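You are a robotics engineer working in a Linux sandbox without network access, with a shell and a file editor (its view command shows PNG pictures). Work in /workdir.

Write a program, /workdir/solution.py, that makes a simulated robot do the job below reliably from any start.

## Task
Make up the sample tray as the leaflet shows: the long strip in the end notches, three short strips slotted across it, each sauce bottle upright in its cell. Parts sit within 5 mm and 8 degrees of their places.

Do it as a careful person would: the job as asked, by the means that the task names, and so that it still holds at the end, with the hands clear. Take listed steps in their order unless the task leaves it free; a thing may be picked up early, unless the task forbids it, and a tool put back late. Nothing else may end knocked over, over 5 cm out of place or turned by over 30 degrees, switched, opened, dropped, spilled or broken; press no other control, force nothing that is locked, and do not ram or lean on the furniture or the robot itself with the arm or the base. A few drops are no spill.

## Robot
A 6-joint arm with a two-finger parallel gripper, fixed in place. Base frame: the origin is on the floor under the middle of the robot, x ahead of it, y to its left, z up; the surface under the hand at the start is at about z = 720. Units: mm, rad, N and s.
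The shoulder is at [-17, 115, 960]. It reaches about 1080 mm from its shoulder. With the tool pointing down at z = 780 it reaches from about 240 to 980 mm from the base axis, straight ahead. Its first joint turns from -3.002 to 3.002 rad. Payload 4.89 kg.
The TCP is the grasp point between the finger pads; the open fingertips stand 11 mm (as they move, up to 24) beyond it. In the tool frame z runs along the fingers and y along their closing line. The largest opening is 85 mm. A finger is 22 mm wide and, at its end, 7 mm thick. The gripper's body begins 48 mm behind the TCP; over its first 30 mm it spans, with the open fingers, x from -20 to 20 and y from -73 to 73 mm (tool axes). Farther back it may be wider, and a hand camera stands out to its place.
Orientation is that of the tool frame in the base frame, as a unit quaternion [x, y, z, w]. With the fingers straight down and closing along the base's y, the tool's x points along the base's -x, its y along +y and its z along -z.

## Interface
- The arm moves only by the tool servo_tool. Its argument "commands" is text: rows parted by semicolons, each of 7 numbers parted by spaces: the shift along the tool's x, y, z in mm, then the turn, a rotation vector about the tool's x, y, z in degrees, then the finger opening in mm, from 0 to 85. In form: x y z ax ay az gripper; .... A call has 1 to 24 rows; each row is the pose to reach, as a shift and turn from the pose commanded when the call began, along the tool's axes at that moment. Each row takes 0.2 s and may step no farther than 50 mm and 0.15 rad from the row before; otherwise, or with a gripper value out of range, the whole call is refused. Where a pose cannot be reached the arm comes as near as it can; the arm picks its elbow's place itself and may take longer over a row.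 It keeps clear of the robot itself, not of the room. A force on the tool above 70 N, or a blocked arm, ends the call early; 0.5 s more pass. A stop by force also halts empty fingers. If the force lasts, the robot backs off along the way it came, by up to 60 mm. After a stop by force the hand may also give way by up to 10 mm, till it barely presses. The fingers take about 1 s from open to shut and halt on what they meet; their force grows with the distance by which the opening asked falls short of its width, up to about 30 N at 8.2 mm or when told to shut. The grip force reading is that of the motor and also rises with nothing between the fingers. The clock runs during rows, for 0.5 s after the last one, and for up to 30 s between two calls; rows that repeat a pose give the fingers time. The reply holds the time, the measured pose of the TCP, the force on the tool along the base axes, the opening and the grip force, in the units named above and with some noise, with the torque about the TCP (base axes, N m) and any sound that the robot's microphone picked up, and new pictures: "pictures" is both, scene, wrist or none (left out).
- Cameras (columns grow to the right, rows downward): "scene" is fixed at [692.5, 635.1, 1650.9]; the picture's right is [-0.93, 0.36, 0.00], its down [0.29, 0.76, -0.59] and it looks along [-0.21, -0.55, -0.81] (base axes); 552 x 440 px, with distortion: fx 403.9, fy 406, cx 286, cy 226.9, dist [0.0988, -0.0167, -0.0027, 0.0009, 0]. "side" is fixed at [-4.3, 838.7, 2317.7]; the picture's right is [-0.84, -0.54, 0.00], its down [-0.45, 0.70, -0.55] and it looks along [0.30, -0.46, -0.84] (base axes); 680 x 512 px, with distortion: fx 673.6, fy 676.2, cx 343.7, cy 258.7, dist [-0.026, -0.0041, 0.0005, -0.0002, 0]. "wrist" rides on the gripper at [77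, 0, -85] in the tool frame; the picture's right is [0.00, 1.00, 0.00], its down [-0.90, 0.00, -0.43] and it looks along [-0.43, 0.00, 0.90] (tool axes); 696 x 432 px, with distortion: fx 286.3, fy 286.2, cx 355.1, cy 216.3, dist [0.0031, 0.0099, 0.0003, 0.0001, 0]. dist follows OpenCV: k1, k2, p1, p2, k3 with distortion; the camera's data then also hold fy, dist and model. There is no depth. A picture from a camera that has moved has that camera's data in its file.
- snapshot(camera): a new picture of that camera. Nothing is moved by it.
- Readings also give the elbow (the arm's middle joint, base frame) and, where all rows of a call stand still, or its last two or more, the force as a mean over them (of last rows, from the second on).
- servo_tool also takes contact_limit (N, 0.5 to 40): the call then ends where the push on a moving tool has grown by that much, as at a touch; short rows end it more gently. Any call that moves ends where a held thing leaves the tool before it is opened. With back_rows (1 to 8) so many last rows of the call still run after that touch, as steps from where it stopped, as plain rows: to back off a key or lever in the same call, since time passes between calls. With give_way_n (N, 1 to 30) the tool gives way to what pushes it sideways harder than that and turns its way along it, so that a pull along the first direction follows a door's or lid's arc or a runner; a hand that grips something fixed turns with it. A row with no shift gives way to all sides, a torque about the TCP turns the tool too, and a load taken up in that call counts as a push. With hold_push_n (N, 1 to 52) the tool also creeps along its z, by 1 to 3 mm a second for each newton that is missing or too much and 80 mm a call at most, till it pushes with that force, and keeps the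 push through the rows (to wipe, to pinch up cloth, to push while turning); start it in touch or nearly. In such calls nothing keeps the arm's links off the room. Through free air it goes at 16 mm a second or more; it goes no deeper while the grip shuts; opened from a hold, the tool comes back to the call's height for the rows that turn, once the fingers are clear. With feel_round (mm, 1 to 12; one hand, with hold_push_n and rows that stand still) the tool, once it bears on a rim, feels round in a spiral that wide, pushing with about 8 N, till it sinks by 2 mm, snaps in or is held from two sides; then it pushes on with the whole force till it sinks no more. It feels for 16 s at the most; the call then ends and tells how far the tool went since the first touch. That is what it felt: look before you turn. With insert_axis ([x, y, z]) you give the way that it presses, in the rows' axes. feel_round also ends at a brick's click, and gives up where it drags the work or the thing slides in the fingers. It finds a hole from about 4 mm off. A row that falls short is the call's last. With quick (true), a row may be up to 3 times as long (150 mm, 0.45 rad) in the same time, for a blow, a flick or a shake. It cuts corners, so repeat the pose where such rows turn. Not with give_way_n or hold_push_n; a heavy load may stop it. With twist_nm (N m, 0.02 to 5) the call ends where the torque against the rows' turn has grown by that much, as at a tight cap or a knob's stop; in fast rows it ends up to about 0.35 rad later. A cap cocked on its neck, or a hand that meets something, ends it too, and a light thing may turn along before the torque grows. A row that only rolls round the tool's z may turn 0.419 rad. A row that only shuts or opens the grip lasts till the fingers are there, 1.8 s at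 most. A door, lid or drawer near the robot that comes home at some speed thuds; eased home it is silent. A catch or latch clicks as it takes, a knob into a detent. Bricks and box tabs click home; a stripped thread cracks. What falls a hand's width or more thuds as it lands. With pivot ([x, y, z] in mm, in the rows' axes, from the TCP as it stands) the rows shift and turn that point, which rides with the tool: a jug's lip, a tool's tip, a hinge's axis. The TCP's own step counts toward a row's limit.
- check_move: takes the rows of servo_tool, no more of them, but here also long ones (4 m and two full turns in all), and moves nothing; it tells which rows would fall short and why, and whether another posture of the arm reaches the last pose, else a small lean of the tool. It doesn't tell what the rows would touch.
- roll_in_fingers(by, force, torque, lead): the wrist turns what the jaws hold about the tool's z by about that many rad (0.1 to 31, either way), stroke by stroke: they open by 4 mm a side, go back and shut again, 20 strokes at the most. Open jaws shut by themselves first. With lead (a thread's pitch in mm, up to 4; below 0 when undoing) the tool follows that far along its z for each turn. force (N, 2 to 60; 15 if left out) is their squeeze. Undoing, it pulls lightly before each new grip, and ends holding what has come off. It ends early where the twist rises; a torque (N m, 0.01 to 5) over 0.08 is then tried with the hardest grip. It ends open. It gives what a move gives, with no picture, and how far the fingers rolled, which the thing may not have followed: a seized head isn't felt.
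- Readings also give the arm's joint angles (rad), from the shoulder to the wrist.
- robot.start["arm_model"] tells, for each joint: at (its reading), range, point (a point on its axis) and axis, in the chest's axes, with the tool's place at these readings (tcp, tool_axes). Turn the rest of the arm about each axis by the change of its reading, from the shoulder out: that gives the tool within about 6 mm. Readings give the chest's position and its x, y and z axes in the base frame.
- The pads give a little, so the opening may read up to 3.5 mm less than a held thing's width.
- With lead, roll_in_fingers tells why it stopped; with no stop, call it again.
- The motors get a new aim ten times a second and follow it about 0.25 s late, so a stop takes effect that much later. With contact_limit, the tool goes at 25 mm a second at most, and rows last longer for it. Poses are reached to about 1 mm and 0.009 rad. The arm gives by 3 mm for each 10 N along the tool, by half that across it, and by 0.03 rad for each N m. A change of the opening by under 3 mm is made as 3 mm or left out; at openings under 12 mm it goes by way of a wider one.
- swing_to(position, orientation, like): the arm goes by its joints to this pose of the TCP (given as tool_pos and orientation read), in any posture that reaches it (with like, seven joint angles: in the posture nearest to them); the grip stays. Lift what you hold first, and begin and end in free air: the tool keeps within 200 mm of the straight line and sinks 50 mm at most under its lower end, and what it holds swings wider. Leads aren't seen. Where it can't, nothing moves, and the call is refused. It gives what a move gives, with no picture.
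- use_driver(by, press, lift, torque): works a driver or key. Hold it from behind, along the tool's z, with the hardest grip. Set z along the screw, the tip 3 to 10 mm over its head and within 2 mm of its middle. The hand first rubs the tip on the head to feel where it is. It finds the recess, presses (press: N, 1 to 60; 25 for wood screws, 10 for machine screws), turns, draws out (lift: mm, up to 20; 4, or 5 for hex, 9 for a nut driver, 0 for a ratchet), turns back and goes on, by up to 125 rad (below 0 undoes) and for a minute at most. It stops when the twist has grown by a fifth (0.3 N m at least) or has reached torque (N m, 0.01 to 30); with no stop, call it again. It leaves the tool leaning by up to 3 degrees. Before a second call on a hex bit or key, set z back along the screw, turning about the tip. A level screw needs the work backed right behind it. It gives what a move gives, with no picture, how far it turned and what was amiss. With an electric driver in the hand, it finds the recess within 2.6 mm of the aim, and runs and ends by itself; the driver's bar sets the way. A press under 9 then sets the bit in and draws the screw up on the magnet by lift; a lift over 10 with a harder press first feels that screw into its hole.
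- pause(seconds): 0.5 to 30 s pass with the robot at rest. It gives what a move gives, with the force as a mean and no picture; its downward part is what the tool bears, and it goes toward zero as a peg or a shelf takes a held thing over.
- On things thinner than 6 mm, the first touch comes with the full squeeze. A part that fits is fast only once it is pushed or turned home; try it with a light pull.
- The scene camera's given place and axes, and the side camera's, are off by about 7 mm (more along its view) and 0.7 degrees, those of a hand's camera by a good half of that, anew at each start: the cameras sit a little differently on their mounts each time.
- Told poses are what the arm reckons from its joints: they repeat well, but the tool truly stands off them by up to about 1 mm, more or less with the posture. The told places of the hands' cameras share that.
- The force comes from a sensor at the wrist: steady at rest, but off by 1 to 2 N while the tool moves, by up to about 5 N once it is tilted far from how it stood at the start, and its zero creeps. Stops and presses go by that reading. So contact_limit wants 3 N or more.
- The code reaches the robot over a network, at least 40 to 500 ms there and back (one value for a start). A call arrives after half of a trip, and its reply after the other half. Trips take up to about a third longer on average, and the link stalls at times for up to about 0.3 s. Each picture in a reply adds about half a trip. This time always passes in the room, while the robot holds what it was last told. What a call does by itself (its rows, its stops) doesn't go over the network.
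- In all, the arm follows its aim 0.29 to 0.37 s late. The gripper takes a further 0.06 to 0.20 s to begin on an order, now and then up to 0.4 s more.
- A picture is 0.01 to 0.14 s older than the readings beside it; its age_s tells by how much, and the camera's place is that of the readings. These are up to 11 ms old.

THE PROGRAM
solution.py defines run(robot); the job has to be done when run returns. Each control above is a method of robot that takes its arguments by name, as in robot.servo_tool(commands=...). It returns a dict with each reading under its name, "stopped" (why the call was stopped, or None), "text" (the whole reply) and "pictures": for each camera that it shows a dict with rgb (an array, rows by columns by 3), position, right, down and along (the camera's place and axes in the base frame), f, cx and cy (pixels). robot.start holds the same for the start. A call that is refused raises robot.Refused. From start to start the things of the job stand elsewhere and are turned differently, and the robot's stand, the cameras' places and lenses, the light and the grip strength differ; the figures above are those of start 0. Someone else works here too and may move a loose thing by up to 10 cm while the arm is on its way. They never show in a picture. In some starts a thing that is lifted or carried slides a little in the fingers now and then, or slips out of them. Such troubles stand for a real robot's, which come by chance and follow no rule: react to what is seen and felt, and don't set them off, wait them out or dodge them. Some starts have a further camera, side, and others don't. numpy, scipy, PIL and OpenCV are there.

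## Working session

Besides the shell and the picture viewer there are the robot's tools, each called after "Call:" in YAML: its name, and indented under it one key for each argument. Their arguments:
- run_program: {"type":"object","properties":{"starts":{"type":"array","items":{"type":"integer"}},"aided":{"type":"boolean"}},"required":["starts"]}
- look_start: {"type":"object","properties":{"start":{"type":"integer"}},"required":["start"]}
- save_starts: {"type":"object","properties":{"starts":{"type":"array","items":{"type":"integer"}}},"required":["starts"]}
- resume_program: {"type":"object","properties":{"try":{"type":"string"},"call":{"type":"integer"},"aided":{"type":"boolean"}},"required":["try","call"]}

Start 0 reads:
t: 0.0
tool_pos: [393.4, 382.3, 1043.9]
orientation: [0.0, 1.0, 0.0, 0.0]
force: [0.0, 0.0, 0.0]
torque: [0.0, 0.0, 0.0]
finger_gap: 85.2
grip_force: 0.0
joint angles: [0.586, 0.023, 0.0, 1.803, 1.826, 1.571, 0.586]
elbow: [64.2, 10.7, 1385.1]
chest position: [-0.1, -0.1, 960.0]
chest axes: [[1.0, 0.0, 0.0], [0.0, 1.0, 0.0], [0.0, 0.0, 1.0]]
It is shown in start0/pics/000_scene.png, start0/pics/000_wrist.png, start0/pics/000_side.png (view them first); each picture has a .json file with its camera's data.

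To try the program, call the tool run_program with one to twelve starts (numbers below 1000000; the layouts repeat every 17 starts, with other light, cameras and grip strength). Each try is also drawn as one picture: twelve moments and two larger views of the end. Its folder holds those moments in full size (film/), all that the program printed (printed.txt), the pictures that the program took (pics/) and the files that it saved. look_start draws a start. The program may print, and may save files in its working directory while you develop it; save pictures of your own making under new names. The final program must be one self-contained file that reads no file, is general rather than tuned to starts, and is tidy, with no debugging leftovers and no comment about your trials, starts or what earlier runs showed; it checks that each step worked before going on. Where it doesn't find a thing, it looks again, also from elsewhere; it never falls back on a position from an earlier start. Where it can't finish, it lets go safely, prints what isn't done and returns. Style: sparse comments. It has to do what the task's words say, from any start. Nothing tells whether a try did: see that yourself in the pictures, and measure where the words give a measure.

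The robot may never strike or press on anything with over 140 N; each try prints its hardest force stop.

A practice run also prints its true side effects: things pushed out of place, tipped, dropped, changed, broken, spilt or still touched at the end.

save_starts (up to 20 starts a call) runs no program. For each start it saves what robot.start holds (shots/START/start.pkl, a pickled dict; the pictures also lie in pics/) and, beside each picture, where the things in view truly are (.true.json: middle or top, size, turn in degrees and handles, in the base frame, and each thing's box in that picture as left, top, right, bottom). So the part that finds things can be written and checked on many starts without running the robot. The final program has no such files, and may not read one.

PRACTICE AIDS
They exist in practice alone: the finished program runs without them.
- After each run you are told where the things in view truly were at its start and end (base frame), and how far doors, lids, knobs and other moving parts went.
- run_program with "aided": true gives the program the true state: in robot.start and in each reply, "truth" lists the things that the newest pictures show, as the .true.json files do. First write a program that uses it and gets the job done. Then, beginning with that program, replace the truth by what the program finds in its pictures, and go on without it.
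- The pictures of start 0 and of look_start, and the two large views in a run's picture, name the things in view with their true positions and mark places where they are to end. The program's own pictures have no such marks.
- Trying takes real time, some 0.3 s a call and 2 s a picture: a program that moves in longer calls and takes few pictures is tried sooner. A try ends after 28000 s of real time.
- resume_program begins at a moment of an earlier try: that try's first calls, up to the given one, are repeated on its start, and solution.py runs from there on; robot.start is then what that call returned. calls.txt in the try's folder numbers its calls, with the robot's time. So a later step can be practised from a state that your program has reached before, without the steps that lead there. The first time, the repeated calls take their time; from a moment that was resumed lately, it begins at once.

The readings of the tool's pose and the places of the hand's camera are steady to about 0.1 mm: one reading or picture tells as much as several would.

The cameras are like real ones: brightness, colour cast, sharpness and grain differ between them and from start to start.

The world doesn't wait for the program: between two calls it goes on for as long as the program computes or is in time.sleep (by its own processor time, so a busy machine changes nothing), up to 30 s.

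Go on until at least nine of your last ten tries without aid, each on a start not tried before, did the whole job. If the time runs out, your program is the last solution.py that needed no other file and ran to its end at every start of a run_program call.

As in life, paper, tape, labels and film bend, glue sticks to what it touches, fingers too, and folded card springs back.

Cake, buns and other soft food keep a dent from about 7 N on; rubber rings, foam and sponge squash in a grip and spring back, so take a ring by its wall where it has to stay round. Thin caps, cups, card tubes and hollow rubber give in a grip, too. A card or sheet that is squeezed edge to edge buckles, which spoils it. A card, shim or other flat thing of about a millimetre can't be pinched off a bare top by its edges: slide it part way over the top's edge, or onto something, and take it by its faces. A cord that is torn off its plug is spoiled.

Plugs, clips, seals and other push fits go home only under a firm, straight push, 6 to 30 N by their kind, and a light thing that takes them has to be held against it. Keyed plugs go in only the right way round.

```bash
cd /workdir; ls -laR . | head -50; cat start0/pics/*.json; nproc; python3 -V
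```

```text
.:
total 16
drwxr-xr-x  4 agent agent 4096 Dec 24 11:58 .
drwxr-xr-x 22 root  root  4096 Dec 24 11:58 ..
drwxr-xr-x  2 agent agent 4096 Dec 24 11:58 pics
drwxr-xr-x  3 agent agent 4096 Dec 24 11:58 start0

./pics:
total 8
drwxr-xr-x 2 agent agent 4096 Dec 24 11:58 .
drwxr-xr-x 4 agent agent 4096 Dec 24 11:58 ..

./start0:
total 12
drwxr-xr-x 3 agent agent 4096 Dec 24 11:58 .
drwxr-xr-x 4 agent agent 4096 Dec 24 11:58 ..
drwxr-xr-x 2 agent agent 4096 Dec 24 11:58 pics

./start0/pics:
total 1220
drwxr-xr-x 2 agent agent   4096 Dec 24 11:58 .
drwxr-xr-x 3 agent agent   4096 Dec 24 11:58 ..
-rw-r--r-- 1 agent agent    275 Jan  1  1970 000_scene.json
-rw-r--r-- 1 agent agent 348503 Jan  1  1970 000_scene.png
-rw-r--r-- 1 agent agent    275 Jan  1  1970 000_side.json
-rw-r--r-- 1 agent agent 483309 Jan  1  1970 000_side.png
-rw-r--r-- 1 agent agent    271 Jan  1  1970 000_wrist.json
-rw-r--r-- 1 agent agent 390264 Jan  1  1970 000_wrist.png
{"position": [692.5, 635.1, 1650.9], "right": [-0.9344, 0.3562, 0.0], "down": [0.2887, 0.7572, -0.5859], "along": [-0.2087, -0.5474, -0.8104], "f": 403.9, "cx": 286.0, "cy": 226.9, "fy": 406.0, "dist": [0.0988, -0.0167, -0.0027, 0.0009, 0], "model": "radial", "age_s": 0.021}{"position": [-4.3, 838.7, 2317.7], "right": [-0.8411, -0.5408, 0.0], "down": [-0.4517, 0.7025, -0.5499], "along": [0.2974, -0.4626, -0.8352], "f": 673.6, "cx": 343.7, "cy": 258.7, "fy": 676.2, "dist": [-0.026, -0.0041, 0.0005, -0.0002, 0], "model": "radial", "age_s": 0.037}{"position": [316.7, 382.5, 1127.9], "right": [0.0008, 1.0, -0.0007], "down": [0.9032, -0.0004, 0.4293], "along": [0.4293, -0.001, -0.9032], "f": 286.3, "cx": 355.1, "cy": 216.3, "fy": 286.2, "dist": [0.0031, 0.0099, 0.0003, 0.0001, 0], "model": "radial", "age_s": 0.017}2
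Python 3.13.15
```

View /workdir/start0/pics/000_scene.png

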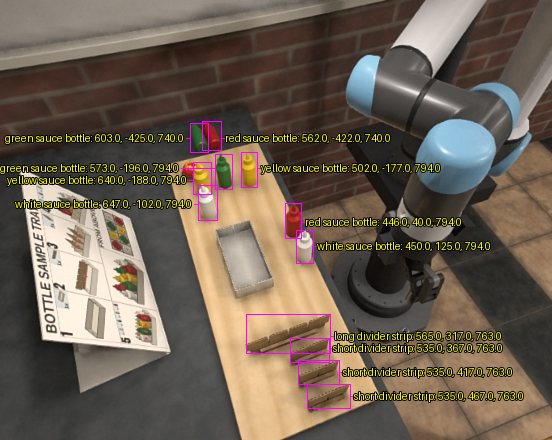

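View /workdir/start0/pics/000_wrist.png

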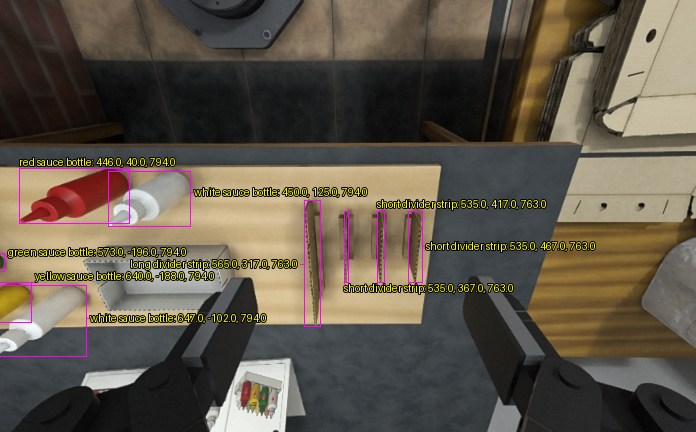

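View /workdir/start0/pics/000_side.png

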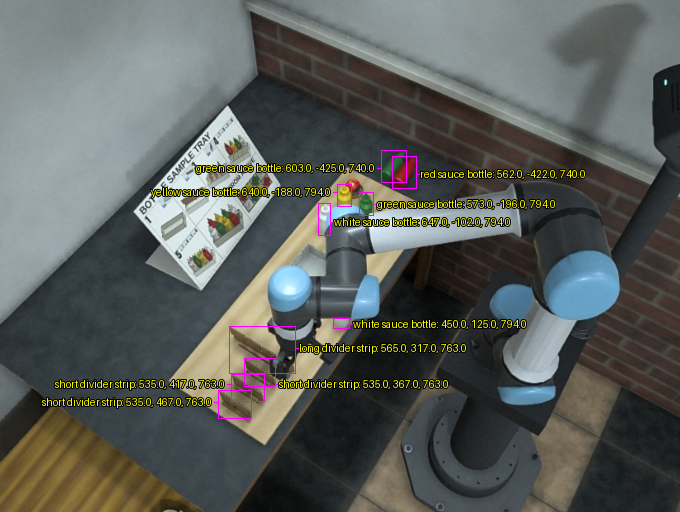

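Call:
save_starts:
  starts: [0,1,2,3,4,5,6,7,8,9,10,11,12,13,14,15,16]

```text
shots/0: start.pkl, pics/000_scene.true.json, pics/000_wrist.true.json, pics/000_side.true.json
shots/1: start.pkl, pics/000_scene.true.json, pics/000_wrist.true.json, pics/000_side.true.json
shots/2: start.pkl, pics/000_scene.true.json, pics/000_wrist.true.json, pics/000_side.true.json
shots/3: start.pkl, pics/000_scene.true.json, pics/000_wrist.true.json, pics/000_side.true.json
shots/4: start.pkl, pics/000_scene.true.json, pics/000_wrist.true.json, pics/000_side.true.json
shots/5: start.pkl, pics/000_scene.true.json, pics/000_wrist.true.json, pics/000_side.true.json
shots/6: start.pkl, pics/000_scene.true.json, pics/000_wrist.true.json, pics/000_side.true.json
shots/7: start.pkl, pics/000_scene.true.json, pics/000_wrist.true.json, pics/000_side.true.json
shots/8: start.pkl, pics/000_scene.true.json, pics/000_wrist.true.json, pics/000_side.true.json
shots/9: start.pkl, pics/000_scene.true.json, pics/000_wrist.true.json, pics/000_side.true.json
shots/10: start.pkl, pics/000_scene.true.json, pics/000_wrist.true.json, pics/000_side.true.json
shots/11: start.pkl, pics/000_scene.true.json, pics/000_wrist.true.json, pics/000_side.true.json
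shots/12: start.pkl, pics/000_scene.true.json, pics/000_wrist.true.json, pics/000_side.true.json
shots/13: start.pkl, pics/000_scene.true.json, pics/000_wrist.true.json, pics/000_side.true.json
shots/14: start.pkl, pics/000_scene.true.json, pics/000_wrist.true.json, pics/000_side.true.json
shots/15: start.pkl, pics/000_scene.true.json, pics/000_wrist.true.json, pics/000_side.true.json
shots/16: start.pkl, pics/000_scene.true.json, pics/000_wrist.true.json, pics/000_side.true.json
```

Call:
look_start:
  start: 1

```text
t: 0.0
tool_pos: [389.8, 325.5, 1071.5]
orientation: [0.0, 1.0, 0.0, -0.001]
force: [0.0, 0.0, 0.0]
torque: [0.0, 0.0, 0.0]
finger_gap: 85.1
grip_force: 0.1
joint angles: [0.485, -0.099, 0.0, 1.848, 1.747, 1.571, 0.485]
elbow: [19.0, -14.0, 1383.1]
chest position: [-0.1, 0.1, 960.1]
chest axes: [[1.0, 0.0, 0.0], [0.0, 1.0, 0.0], [0.0, 0.0, 1.0]]
pictures: runs/002_start1/pics/000_scene.png, runs/002_start1/pics/000_wrist.png, runs/002_start1/pics/000_side.png
```

```bash
cd /workdir; ls shots/0 shots/0/pics; cat shots/0/pics/000_scene.true.json; echo; cat shots/0/pics/000_wrist.true.json; echo; python3 -c "
import pickle
d=pickle.load(open('shots/0/start.pkl','rb'))
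for k,v in d.items():
    if k=='pictures':
        for c,p in v.items(): print(c,{a:(b if a!='rgb' else b.shape) for a,b in p.items()})
    else: print(k,v)
"
```

```text
shots/0:
pics
start.pkl

shots/0/pics:
000_scene.json
000_scene.png
000_scene.true.json
000_side.json
000_side.png
000_side.true.json
000_wrist.json
000_wrist.png
000_wrist.true.json
{"time_s": 0.0, "things": [{"name": "long divider strip", "centre": [565.0, 317.0, 763.0], "size": [199.0, 3.0, 58.0], "yaw": 0.0, "tilt": 0, "foot_top_z": [734.0, 792.0], "box": [246, 314, 330, 353]}, {"name": "short divider strip", "centre": [535.0, 367.0, 763.0], "size": [89.0, 3.0, 58.0], "yaw": 0.0, "tilt": 0, "foot_top_z": [734.0, 792.0], "box": [290, 338, 329, 362]}, {"name": "short divider strip", "centre": [535.0, 417.0, 763.0], "size": [89.0, 3.0, 58.0], "yaw": 0.0, "tilt": 0, "foot_top_z": [734.0, 792.0], "box": [298, 360, 339, 384]}, {"name": "short divider strip", "centre": [535.0, 467.0, 763.0], "size": [89.0, 3.0, 58.0], "yaw": 0.0, "tilt": 0, "foot_top_z": [734.0, 792.0], "box": [307, 384, 350, 408]}, {"name": "red sauce bottle", "centre": [446.0, 40.0, 794.0], "size": [41.0, 41.0, 124.0], "yaw": 114.0, "tilt": 0, "foot_top_z": [732.0, 856.0], "box": [285, 203, 301, 238]}, {"name": "yellow sauce bottle", "centre": [502.0, -177.0, 794.0], "size": [41.0, 41.0, 124.0], "yaw": -17.0, "tilt": 0, "foot_top_z": [732.0, 856.0], "box": [241, 152, 257, 187]}, {"name": "green sauce bottle", "centre": [603.0, -425.0, 740.0], "size": [41.0, 41.0, 124.0], "yaw": -179.0, "tilt": 90, "foot_top_z": [716.0, 764.0], "box": [190, 123, 208, 152]}, {"name": "white sauce bottle", "centre": [647.0, -102.0, 794.0], "size": [41.0, 41.0, 124.0], "yaw": -38.0, "tilt": 0, "foot_top_z": [732.0, 856.0], "box": [198, 185, 217, 220]}, {"name":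 "red sauce bottle", "centre": [562.0, -422.0, 740.0], "size": [41.0, 41.0, 124.0], "yaw": -177.0, "tilt": 90, "foot_top_z": [711.0, 769.0], "box": [202, 121, 221, 150]}, {"name": "yellow sauce bottle", "centre": [640.0, -188.0, 794.0], "size": [41.0, 41.0, 124.0], "yaw": -90.0, "tilt": 0, "foot_top_z": [732.0, 856.0], "box": [193, 162, 211, 194]}, {"name": "green sauce bottle", "centre": [573.0, -196.0, 794.0], "size": [41.0, 41.0, 124.0], "yaw": 32.0, "tilt": 0, "foot_top_z": [732.0, 856.0], "box": [215, 154, 232, 189]}, {"name": "white sauce bottle", "centre": [450.0, 125.0, 794.0], "size": [41.0, 41.0, 124.0], "yaw": -85.0, "tilt": 0, "foot_top_z": [732.0, 856.0], "box": [296, 230, 313, 263]}]}
{"time_s": 0.0, "things": [{"name": "long divider strip", "centre": [565.0, 317.0, 763.0], "size": [199.0, 3.0, 58.0], "yaw": 0.0, "tilt": 0, "foot_top_z": [734.0, 792.0], "box": [304, 200, 320, 326]}, {"name": "short divider strip", "centre": [535.0, 367.0, 763.0], "size": [89.0, 3.0, 58.0], "yaw": 0.0, "tilt": 0, "foot_top_z": [734.0, 792.0], "box": [344, 211, 348, 282]}, {"name": "short divider strip", "centre": [535.0, 417.0, 763.0], "size": [89.0, 3.0, 58.0], "yaw": 0.0, "tilt": 0, "foot_top_z": [734.0, 792.0], "box": [377, 211, 384, 282]}, {"name": "short divider strip", "centre": [535.0, 467.0, 763.0], "size": [89.0, 3.0, 58.0], "yaw": 0.0, "tilt": 0, "foot_top_z": [734.0, 792.0], "box": [408, 211, 422, 282]}, {"name": "red sauce bottle", "centre": [446.0, 40.0, 794.0], "size": [41.0, 41.0, 124.0], "yaw": 114.0, "tilt": 0, "foot_top_z": [732.0, 856.0], "box": [19, 168, 129, 223]}, {"name": "yellow sauce bottle", "centre": [502.0, -177.0, 794.0], "size": [41.0, 41.0, 124.0], "yaw": -17.0, "tilt": 0, "foot_top_z": [732.0, 856.0]}, {"name": "green sauce bottle", "centre":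 [603.0, -425.0, 740.0], "size": [41.0, 41.0, 124.0], "yaw": -179.0, "tilt": 90, "foot_top_z": [716.0, 764.0]}, {"name": "white sauce bottle", "centre": [647.0, -102.0, 794.0], "size": [41.0, 41.0, 124.0], "yaw": -38.0, "tilt": 0, "foot_top_z": [732.0, 856.0], "box": [-5, 285, 86, 356]}, {"name": "red sauce bottle", "centre": [562.0, -422.0, 740.0], "size": [41.0, 41.0, 124.0], "yaw": -177.0, "tilt": 90, "foot_top_z": [711.0, 769.0]}, {"name": "yellow sauce bottle", "centre": [640.0, -188.0, 794.0], "size": [41.0, 41.0, 124.0], "yaw": -90.0, "tilt": 0, "foot_top_z": [732.0, 856.0], "box": [-4, 282, 31, 322]}, {"name": "green sauce bottle", "centre": [573.0, -196.0, 794.0], "size": [41.0, 41.0, 124.0], "yaw": 32.0, "tilt": 0, "foot_top_z": [732.0, 856.0], "box": [-3, 253, 4, 271]}, {"name": "white sauce bottle", "centre": [450.0, 125.0, 794.0], "size": [41.0, 41.0, 124.0], "yaw": -85.0, "tilt": 0, "foot_top_z": [732.0, 856.0], "box": [108, 171, 190, 226]}]}
stopped None
text t: 0.0
tool_pos: [393.4, 382.3, 1043.9]
orientation: [0.0, 1.0, 0.0, 0.0]
force: [0.0, 0.0, 0.0]
torque: [0.0, 0.0, 0.0]
finger_gap: 85.2
grip_force: 0.0
joint angles: [0.586, 0.023, 0.0, 1.803, 1.826, 1.571, 0.586]
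elbow: [64.2, 10.7, 1385.1]
chest position: [-0.1, -0.1, 960.0]
chest axes: [[1.0, 0.0, 0.0], [0.0, 1.0, 0.0], [0.0, 0.0, 1.0]]
t 0.0
tool_pos [393.4, 382.3, 1043.9]
orientation [0.0, 1.0, 0.0, 0.0]
force [0.0, 0.0, 0.0]
torque [0.0, 0.0, 0.0]
finger_gap 85.2
grip_force 0.0
joint angles [0.586, 0.023, 0.0, 1.803, 1.826, 1.571, 0.586]
elbow [64.2, 10.7, 1385.1]
chest position [-0.1, -0.1, 960.0]
chest axes [[1.0, 0.0, 0.0], [0.0, 1.0, 0.0], [0.0, 0.0, 1.0]]
scene {'position': array([ 692.5,  635.1, 1650.9]), 'right': array([-0.9344,  0.3562,  0.    ]), 'down': array([ 0.2887,  0.7572, -0.5859]), 'along': array([-0.2087, -0.5474, -0.8104]), 'f': 403.9, 'cx': 286.0, 'cy': 226.9, 'fy': 406.0, 'dist': array([ 0.0988, -0.0167, -0.0027,  0.0009,  0.    ]), 'model': 'radial', 'age_s': 0.021, 'rgb': (440, 552, 3)}
wrist {'position': array([ 316.7,  382.5, 1127.9]), 'right': array([ 8.e-04,  1.e+00, -7.e-04]), 'down': array([ 9.032e-01, -4.000e-04,  4.293e-01]), 'along': array([ 0.4293, -0.001 , -0.9032]), 'f': 286.3, 'cx': 355.1, 'cy': 216.3, 'fy': 286.2, 'dist': array([0.0031, 0.0099, 0.0003, 0.0001, 0.    ]), 'model': 'radial', 'age_s': 0.017, 'rgb': (432, 696, 3)}
side {'position': array([  -4.3,  838.7, 2317.7]), 'right': array([-0.8411, -0.5408,  0.    ]), 'down': array([-0.4517,  0.7025, -0.5499]), 'along': array([ 0.2974, -0.4626, -0.8352]), 'f': 673.6, 'cx': 343.7, 'cy': 258.7, 'fy': 676.2, 'dist': array([-0.026 , -0.0041,  0.0005, -0.0002,  0.    ]), 'model': 'radial', 'age_s': 0.037, 'rgb': (512, 680, 3)}
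arm_model {'at': [0.58591, 0.02304, 0.0, 1.80293, 1.82631, 1.57045, 0.58678], 'range': [[-2.96706, 2.96706], [-1.65806, 1.95477], [0.0, 0.0], [0.03491, 2.86234], [-1.15192, 4.76475], [-2.96706, 2.96706], [-3.05433, 3.05433]], 'point': [[60.0, 0.0, 0.0], [-16.3, 115.0, 0.0], [-16.3, 115.0, 0.0], [64.3, 11.3, 424.9], [380.3, 221.0, 325.9], [310.1, 326.8, 325.9], [393.4, 382.2, 225.9]], 'axis': [[0.0, 0.0, 1.0], [-0.553, 0.8332, 0.0], [0.0, 0.0, 0.0], [-0.553, 0.8332, 0.0], [0.553, -0.8332, 0.0], [-0.8332, -0.553, -0.0002], [0.0, 0.0004, -1.0]], 'slides': [False, False, False, False, False, False, False], 'tcp': [393.4, 382.2, 83.9], 'tool_axes': [[-1.0, 0.0008, 0.0], [0.0008, 1.0, 0.0004], [0.0, 0.0004, -1.0]]}
```

View /workdir/runs/002_start1/pics/000_scene.png

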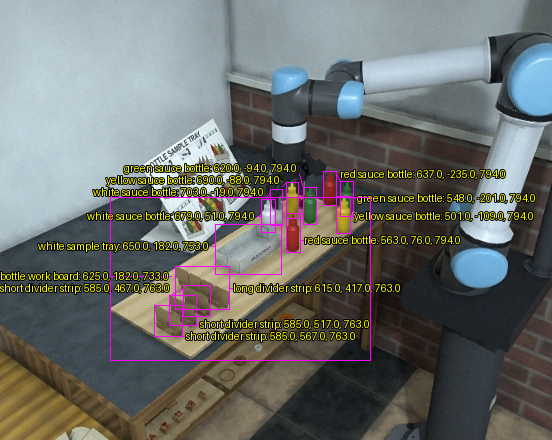

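```bash
cd /workdir; cat > summ.py <<'E'
import json,pickle,glob,sys
for s in map(int,sys.argv[1:]):
    d=pickle.load(open(f'shots/{s}/start.pkl','rb'))
    print('==',s,d['tool_pos'],d['orientation'],{c:(p['rgb'].shape,p['position'].round().tolist(),p['f'],p.get('model')) for c,p in d['pictures'].items()})
    seen=set()
    for f in glob.glob(f'shots/{s}/pics/*.true.json'):
        for t in json.load(open(f))['things']:
            k=(t['name'],tuple(t.get('centre',[])))
            if k in seen: continue
            seen.add(k)
            print('  ',{a:b for a,b in t.items() if a!='box'}.values().__repr__()[12:-1])
E
python3 summ.py 0 1 2 3 4 5 6 7 8
```

```text
== 0 [393.4, 382.3, 1043.9] [0.0, 1.0, 0.0, 0.0] {'scene': ((440, 552, 3), [692.0, 635.0, 1651.0], 403.9, 'radial'), 'wrist': ((432, 696, 3), [317.0, 382.0, 1128.0], 286.3, 'radial'), 'side': ((512, 680, 3), [-4.0, 839.0, 2318.0], 673.6, 'radial')}
   ['long divider strip', [565.0, 317.0, 763.0], [199.0, 3.0, 58.0], 0.0, 0, [734.0, 792.0]]
   ['short divider strip', [535.0, 367.0, 763.0], [89.0, 3.0, 58.0], 0.0, 0, [734.0, 792.0]]
   ['short divider strip', [535.0, 417.0, 763.0], [89.0, 3.0, 58.0], 0.0, 0, [734.0, 792.0]]
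   ['short divider strip', [535.0, 467.0, 763.0], [89.0, 3.0, 58.0], 0.0, 0, [734.0, 792.0]]
   ['red sauce bottle', [446.0, 40.0, 794.0], [41.0, 41.0, 124.0], 114.0, 0, [732.0, 856.0]]
   ['yellow sauce bottle', [502.0, -177.0, 794.0], [41.0, 41.0, 124.0], -17.0, 0, [732.0, 856.0]]
   ['green sauce bottle', [603.0, -425.0, 740.0], [41.0, 41.0, 124.0], -179.0, 90, [716.0, 764.0]]
   ['white sauce bottle', [647.0, -102.0, 794.0], [41.0, 41.0, 124.0], -38.0, 0, [732.0, 856.0]]
   ['red sauce bottle', [562.0, -422.0, 740.0], [41.0, 41.0, 124.0], -177.0, 90, [711.0, 769.0]]
   ['yellow sauce bottle', [640.0, -188.0, 794.0], [41.0, 41.0, 124.0], -90.0, 0, [732.0, 856.0]]
   ['green sauce bottle', [573.0, -196.0, 794.0], [41.0, 41.0, 124.0], 32.0, 0, [732.0, 856.0]]
   ['white sauce bottle', [450.0, 125.0, 794.0], [41.0, 41.0, 124.0], -85.0, 0, [732.0, 856.0]]
== 1 [389.8, 325.5, 1071.5] [0.0, 1.0, 0.0, -0.001] {'scene': ((440, 552, 3), [-362.0, 1307.0, 1734.0], 597.7, 'radial'), 'wrist': ((432, 696, 3), [313.0, 326.0, 1155.0], 286.3, 'radial'), 'side': ((512, 680, 3), [59.0, 798.0, 1378.0], 586.1, 'radial')}
   ['long divider strip', [615.0, 417.0, 763.0], [199.0, 3.0, 58.0], 0.0, 0, [734.0, 792.0]]
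   ['short divider strip', [585.0, 467.0, 763.0], [89.0, 3.0, 58.0], 0.0, 0, [734.0, 792.0]]
   ['short divider strip', [585.0, 517.0, 763.0], [89.0, 3.0, 58.0], 0.0, 0, [734.0, 792.0]]
   ['short divider strip', [585.0, 567.0, 763.0], [89.0, 3.0, 58.0], 0.0, 0, [734.0, 792.0]]
   ['red sauce bottle', [563.0, 76.0, 794.0], [41.0, 41.0, 124.0], 105.0, 0, [732.0, 856.0]]
   ['yellow sauce bottle', [501.0, -109.0, 794.0], [41.0, 41.0, 124.0], -95.0, 0, [732.0, 856.0]]
   ['green sauce bottle', [548.0, -201.0, 794.0], [41.0, 41.0, 124.0], 146.0, 0, [732.0, 856.0]]
   ['white sauce bottle', [703.0, -19.0, 794.0], [41.0, 41.0, 124.0], 24.0, 0, [732.0, 856.0]]
   ['red sauce bottle', [637.0, -235.0, 794.0], [41.0, 41.0, 124.0], 37.0, 0, [732.0, 856.0]]
   ['yellow sauce bottle', [690.0, -88.0, 794.0], [41.0, 41.0, 124.0], -90.0, 0, [732.0, 856.0]]
   ['green sauce bottle', [620.0, -94.0, 794.0], [41.0, 41.0, 124.0], -84.0, 0, [732.0, 856.0]]
   ['white sauce bottle', [679.0, 51.0, 794.0], [41.0, 41.0, 124.0], 176.0, 0, [732.0, 856.0]]
   ['bottle work board', [625.0, 182.0, 733.0], [840.0, 300.0, 26.0], -90.0, 0, [720.0, 746.0]]
   ['white sample tray', [650.0, 182.0, 753.0], [191.0, 97.0, 42.0], -90.0, 0, [732.0, 774.0]]
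== 2 [456.9, 195.8, 1077.7] [0.001, 1.0, 0.0, 0.0] {'scene': ((440, 552, 3), [787.0, 911.0, 1924.0], 565.7, 'radial'), 'wrist': ((432, 696, 3), [380.0, 196.0, 1161.0], 286.3, 'radial'), 'side': ((512, 680, 3), [369.0, -56.0, 1860.0], 528.2, 'radial')}
   ['long divider strip', [665.0, 317.0, 763.0], [199.0, 3.0, 58.0], 0.0, 0, [734.0, 792.0]]
   ['short divider strip', [635.0, 367.0, 763.0], [89.0, 3.0, 58.0], 0.0, 0, [734.0, 792.0]]
   ['short divider strip', [635.0, 417.0, 763.0], [89.0, 3.0, 58.0], 0.0, 0, [734.0, 792.0]]
   ['short divider strip', [635.0, 467.0, 763.0], [89.0, 3.0, 58.0], 0.0, 0, [734.0, 792.0]]
   ['red sauce bottle', [597.0, -65.0, 794.0], [41.0, 41.0, 124.0], -179.0, 0, [732.0, 856.0]]
   ['yellow sauce bottle', [537.0, -156.0, 794.0], [41.0, 41.0, 124.0], 0.0, 0, [732.0, 856.0]]
   ['green sauce bottle', [595.0, -325.0, 794.0], [41.0, 41.0, 124.0], 166.0, 0, [732.0, 856.0]]
   ['white sauce bottle', [528.0, -6.0, 794.0], [41.0, 41.0, 124.0], 2.0, 0, [732.0, 856.0]]
   ['red sauce bottle', [677.0, -292.0, 794.0], [41.0, 41.0, 124.0], -143.0, 0, [732.0, 856.0]]
   ['yellow sauce bottle', [741.0, -96.0, 794.0], [41.0, 41.0, 124.0], 80.0, 0, [732.0, 856.0]]
   ['green sauce bottle', [655.0, -188.0, 794.0], [41.0, 41.0, 124.0], -90.0, 0, [732.0, 856.0]]
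   ['white sauce bottle', [578.0, 141.0, 794.0], [41.0, 41.0, 124.0], 16.0, 0, [732.0, 856.0]]
   ['bottle work board', [675.0, 82.0, 733.0], [840.0, 300.0, 26.0], -90.0, 0, [720.0, 746.0]]
   ['white sample tray', [700.0, 82.0, 753.0], [191.0, 97.0, 42.0], -90.0, 0, [732.0, 774.0]]
== 3 [545.8, 128.0, 1001.7] [0.0, 1.0, 0.0, 0.001] {'scene': ((440, 552, 3), [1.0, 1102.0, 1566.0], 597.7, 'radial'), 'wrist': ((432, 696, 3), [469.0, 128.0, 1085.0], 286.3, 'radial'), 'side': ((512, 680, 3), [357.0, 1604.0, 1762.0], 673.6, 'radial')}
   ['long divider strip', [615.0, 367.0, 763.0], [199.0, 3.0, 58.0], 0.0, 0, [734.0, 792.0]]
   ['short divider strip', [585.0, 417.0, 763.0], [89.0, 3.0, 58.0], 0.0, 0, [734.0, 792.0]]
   ['short divider strip', [585.0, 467.0, 763.0], [89.0, 3.0, 58.0], 0.0, 0, [734.0, 792.0]]
   ['short divider strip', [585.0, 517.0, 763.0], [89.0, 3.0, 58.0], 0.0, 0, [734.0, 792.0]]
   ['red sauce bottle', [494.0, 185.0, 794.0], [41.0, 41.0, 124.0], 142.0, 0, [732.0, 856.0]]
   ['yellow sauce bottle', [513.0, -77.0, 794.0], [41.0, 41.0, 124.0], 120.0, 0, [732.0, 856.0]]
   ['green sauce bottle', [528.0, -267.0, 794.0], [41.0, 41.0, 124.0], 111.0, 0, [732.0, 856.0]]
   ['white sauce bottle', [560.0, 35.0, 794.0], [41.0, 41.0, 124.0], 94.0, 0, [732.0, 856.0]]
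   ['red sauce bottle', [605.0, -218.0, 794.0], [41.0, 41.0, 124.0], -90.0, 0, [732.0, 856.0]]
   ['yellow sauce bottle', [700.0, -47.0, 794.0], [41.0, 41.0, 124.0], -129.0, 0, [732.0, 856.0]]
   ['green sauce bottle', [580.0, -89.0, 794.0], [41.0, 41.0, 124.0], -174.0, 0, [732.0, 856.0]]
   ['white sauce bottle', [635.0, -18.0, 794.0], [41.0, 41.0, 124.0], 170.0, 0, [732.0, 856.0]]
   ['white sample tray', [650.0, 132.0, 753.0], [191.0, 97.0, 42.0], -90.0, 0, [732.0, 774.0]]
   ['bottle work board', [625.0, 132.0, 733.0], [840.0, 300.0, 26.0], -90.0, 0, [720.0, 746.0]]
== 4 [497.0, 307.4, 1018.6] [0.0, 1.0, 0.0, 0.0] {'scene': ((440, 552, 3), [518.0, 756.0, 1695.0], 352.9, 'radial'), 'wrist': ((432, 696, 3), [420.0, 308.0, 1102.0], 286.3, 'radial'), 'side': ((512, 680, 3), [89.0, -280.0, 1578.0], 644.4, 'radial')}
   ['long divider strip', [665.0, 417.0, 763.0], [199.0, 3.0, 58.0], 0.0, 0, [734.0, 792.0]]
   ['short divider strip', [635.0, 467.0, 763.0], [89.0, 3.0, 58.0], 0.0, 0, [734.0, 792.0]]
   ['short divider strip', [635.0, 517.0, 763.0], [89.0, 3.0, 58.0], 0.0, 0, [734.0, 792.0]]
   ['short divider strip', [635.0, 567.0, 763.0], [89.0, 3.0, 58.0], 0.0, 0, [734.0, 792.0]]
   ['red sauce bottle', [592.0, 208.0, 794.0], [41.0, 41.0, 124.0], 108.0, 0, [732.0, 856.0]]
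   ['yellow sauce bottle', [555.0, -93.0, 794.0], [41.0, 41.0, 124.0], -113.0, 0, [732.0, 856.0]]
   ['green sauce bottle', [626.0, -265.0, 782.0], [41.0, 41.0, 124.0], -78.0, 0, [720.0, 844.0]]
   ['white sauce bottle', [738.0, 5.0, 794.0], [41.0, 41.0, 124.0], -46.0, 0, [732.0, 856.0]]
   ['red sauce bottle', [685.0, -198.0, 794.0], [41.0, 41.0, 124.0], 77.0, 0, [732.0, 856.0]]
   ['yellow sauce bottle', [756.0, -96.0, 794.0], [41.0, 41.0, 124.0], -175.0, 0, [732.0, 856.0]]
   ['green sauce bottle', [625.0, -133.0, 794.0], [41.0, 41.0, 124.0], 169.0, 0, [732.0, 856.0]]
   ['white sauce bottle', [551.0, 127.0, 794.0], [41.0, 41.0, 124.0], 98.0, 0, [732.0, 856.0]]
   ['bottle work board', [675.0, 182.0, 733.0], [840.0, 300.0, 26.0], -90.0, 0, [720.0, 746.0]]
   ['white sample tray', [700.0, 182.0, 753.0], [191.0, 97.0, 42.0], -90.0, 0, [732.0, 774.0]]
== 5 [417.1, 287.5, 1036.4] [0.0, 1.0, 0.001, -0.002] {'scene': ((440, 552, 3), [342.0, 803.0, 1487.0], 473.8, 'radial'), 'wrist': ((432, 696, 3), [340.0, 287.0, 1121.0], 286.3, 'radial'), 'side': ((512, 680, 3), [388.0, -289.0, 1686.0], 455.1, 'radial')}
   ['long divider strip', [765.0, 417.0, 763.0], [199.0, 3.0, 58.0], 0.0, 0, [734.0, 792.0]]
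   ['short divider strip', [735.0, 467.0, 763.0], [89.0, 3.0, 58.0], 0.0, 0, [734.0, 792.0]]
   ['short divider strip', [735.0, 517.0, 763.0], [89.0, 3.0, 58.0], 0.0, 0, [734.0, 792.0]]
   ['short divider strip', [735.0, 567.0, 763.0], [89.0, 3.0, 58.0], 0.0, 0, [734.0, 792.0]]
   ['red sauce bottle', [682.0, 181.0, 794.0], [41.0, 41.0, 124.0], 34.0, 0, [732.0, 856.0]]
   ['yellow sauce bottle', [633.0, -98.0, 794.0], [41.0, 41.0, 124.0], 66.0, 0, [732.0, 856.0]]
   ['green sauce bottle', [709.0, -260.0, 782.0], [41.0, 41.0, 124.0], -2.0, 0, [720.0, 844.0]]
   ['white sauce bottle', [635.0, 268.0, 794.0], [41.0, 41.0, 124.0], 106.0, 0, [732.0, 856.0]]
   ['red sauce bottle', [790.0, -224.0, 794.0], [41.0, 41.0, 124.0], -143.0, 0, [732.0, 856.0]]
   ['yellow sauce bottle', [746.0, 17.0, 794.0], [41.0, 41.0, 124.0], 9.0, 0, [732.0, 856.0]]
   ['green sauce bottle', [755.0, -88.0, 794.0], [41.0, 41.0, 124.0], -90.0, 0, [732.0, 856.0]]
   ['white sauce bottle', [648.0, 106.0, 794.0], [41.0, 41.0, 124.0], -16.0, 0, [732.0, 856.0]]
== 6 [573.5, 211.1, 1027.9] [0.001, 1.0, 0.0, -0.002] {'scene': ((440, 552, 3), [-259.0, 1154.0, 1760.0], 597.7, 'radial'), 'wrist': ((432, 696, 3), [497.0, 211.0, 1112.0], 286.3, 'radial'), 'side': ((512, 680, 3), [166.0, 662.0, 1387.0], 525.4, 'radial')}
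   ['long divider strip', [715.0, 367.0, 763.0], [199.0, 3.0, 58.0], 0.0, 0, [734.0, 792.0]]
   ['short divider strip', [685.0, 417.0, 763.0], [89.0, 3.0, 58.0], 0.0, 0, [734.0, 792.0]]
   ['short divider strip', [685.0, 467.0, 763.0], [89.0, 3.0, 58.0], 0.0, 0, [734.0, 792.0]]
   ['short divider strip', [685.0, 517.0, 763.0], [89.0, 3.0, 58.0], 0.0, 0, [734.0, 792.0]]
   ['red sauce bottle', [780.0, -79.0, 794.0], [41.0, 41.0, 124.0], 71.0, 0, [732.0, 856.0]]
   ['yellow sauce bottle', [620.0, -138.0, 794.0], [41.0, 41.0, 124.0], -90.0, 0, [732.0, 856.0]]
   ['green sauce bottle', [688.0, -379.0, 740.0], [41.0, 41.0, 124.0], -180.0, 90, [716.0, 764.0]]
   ['white sauce bottle', [713.0, -35.0, 794.0], [41.0, 41.0, 124.0], 47.0, 0, [732.0, 856.0]]
   ['red sauce bottle', [684.0, -212.0, 794.0], [41.0, 41.0, 124.0], -69.0, 0, [732.0, 856.0]]
   ['yellow sauce bottle', [646.0, -64.0, 794.0], [41.0, 41.0, 124.0], -2.0, 0, [732.0, 856.0]]
   ['green sauce bottle', [701.0, -126.0, 794.0], [41.0, 41.0, 124.0], 74.0, 0, [732.0, 856.0]]
   ['white sauce bottle', [599.0, 63.0, 794.0], [41.0, 41.0, 124.0], -105.0, 0, [732.0, 856.0]]
   ['white sample tray', [750.0, 132.0, 753.0], [191.0, 97.0, 42.0], -90.0, 0, [732.0, 774.0]]
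   ['bottle work board', [725.0, 132.0, 733.0], [840.0, 300.0, 26.0], -90.0, 0, [720.0, 746.0]]
== 7 [548.5, 115.1, 998.8] [0.0, 1.0, 0.0, 0.0] {'scene': ((440, 552, 3), [324.0, 768.0, 1453.0], 428.1, 'radial'), 'wrist': ((432, 696, 3), [472.0, 115.0, 1083.0], 286.3, 'radial'), 'side': ((512, 680, 3), [-407.0, 913.0, 1874.0], 673.6, 'radial')}
   ['long divider strip', [765.0, 417.0, 763.0], [199.0, 3.0, 58.0], 0.0, 0, [734.0, 792.0]]
   ['short divider strip', [735.0, 467.0, 763.0], [89.0, 3.0, 58.0], 0.0, 0, [734.0, 792.0]]
   ['short divider strip', [735.0, 517.0, 763.0], [89.0, 3.0, 58.0], 0.0, 0, [734.0, 792.0]]
   ['short divider strip', [735.0, 567.0, 763.0], [89.0, 3.0, 58.0], 0.0, 0, [734.0, 792.0]]
   ['red sauce bottle', [840.0, -8.0, 794.0], [41.0, 41.0, 124.0], -90.0, 0, [732.0, 856.0]]
   ['yellow sauce bottle', [636.0, -86.0, 794.0], [41.0, 41.0, 124.0], -26.0, 0, [732.0, 856.0]]
   ['green sauce bottle', [647.0, -216.0, 794.0], [41.0, 41.0, 124.0], 33.0, 0, [732.0, 856.0]]
   ['white sauce bottle', [638.0, 14.0, 794.0], [41.0, 41.0, 124.0], 104.0, 0, [732.0, 856.0]]
   ['red sauce bottle', [784.0, -308.0, 740.0], [41.0, 41.0, 124.0], -3.0, 90, [712.0, 768.0]]
   ['yellow sauce bottle', [840.0, -88.0, 794.0], [41.0, 41.0, 124.0], -90.0, 0, [732.0, 856.0]]
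   ['green sauce bottle', [713.0, -112.0, 794.0], [41.0, 41.0, 124.0], 82.0, 0, [732.0, 856.0]]
   ['white sauce bottle', [702.0, 61.0, 794.0], [41.0, 41.0, 124.0], 83.0, 0, [732.0, 856.0]]
   ['bottle work board', [775.0, 182.0, 733.0], [840.0, 300.0, 26.0], -90.0, 0, [720.0, 746.0]]
   ['white sample tray', [800.0, 182.0, 753.0], [191.0, 97.0, 42.0], -90.0, 0, [732.0, 774.0]]
== 8 [610.8, 60.0, 1063.2] [0.0, 1.0, 0.0, 0.0] {'scene': ((440, 552, 3), [492.0, 858.0, 1502.0], 462.9, 'radial'), 'wrist': ((432, 696, 3), [534.0, 60.0, 1147.0], 286.3, 'radial'), 'side': ((512, 680, 3), [342.0, 1439.0, 1951.0], 673.6, 'radial')}
   ['long divider strip', [715.0, 367.0, 763.0], [199.0, 3.0, 58.0], 0.0, 0, [734.0, 792.0]]
   ['short divider strip', [685.0, 417.0, 763.0], [89.0, 3.0, 58.0], 0.0, 0, [734.0, 792.0]]
   ['short divider strip', [685.0, 467.0, 763.0], [89.0, 3.0, 58.0], 0.0, 0, [734.0, 792.0]]
   ['short divider strip', [685.0, 517.0, 763.0], [89.0, 3.0, 58.0], 0.0, 0, [734.0, 792.0]]
   ['red sauce bottle', [705.0, -61.0, 794.0], [41.0, 41.0, 124.0], -23.0, 0, [732.0, 856.0]]
   ['yellow sauce bottle', [620.0, -138.0, 794.0], [41.0, 41.0, 124.0], -90.0, 0, [732.0, 856.0]]
   ['green sauce bottle', [646.0, -246.0, 794.0], [41.0, 41.0, 124.0], -132.0, 0, [732.0, 856.0]]
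   ['white sauce bottle', [641.0, 88.0, 794.0], [41.0, 41.0, 124.0], 6.0, 0, [732.0, 856.0]]
   ['red sauce bottle', [675.0, -317.0, 782.0], [41.0, 41.0, 124.0], 122.0, 0, [720.0, 844.0]]
   ['yellow sauce bottle', [781.0, -146.0, 794.0], [41.0, 41.0, 124.0], 96.0, 0, [732.0, 856.0]]
   ['green sauce bottle', [716.0, -188.0, 794.0], [41.0, 41.0, 124.0], -61.0, 0, [732.0, 856.0]]
   ['white sauce bottle', [795.0, -6.0, 794.0], [41.0, 41.0, 124.0], -134.0, 0, [732.0, 856.0]]
   ['white sample tray', [750.0, 132.0, 753.0], [191.0, 97.0, 42.0], -90.0, 0, [732.0, 774.0]]
   ['bottle work board', [725.0, 132.0, 733.0], [840.0, 300.0, 26.0], -90.0, 0, [720.0, 746.0]]
```

```bash
cd /workdir; python3 -c "
from PIL import Image
import pickle,numpy as np
ims=[]
for s in range(17):
    d=pickle.load(open(f'shots/{s}/start.pkl','rb'))
    ims.append(Image.fromarray(d['pictures']['scene']['rgb']).resize((552,440)))
for k in range(2):
    M=Image.new('RGB',(552*3,440*3))
    for i,im in enumerate(ims[9*k:9*k+9]): M.paste(im,(552*(i%3),440*(i//3)))
    M.save(f'pics/m_scene{k}.png')
"
```

```text
(no output)
```

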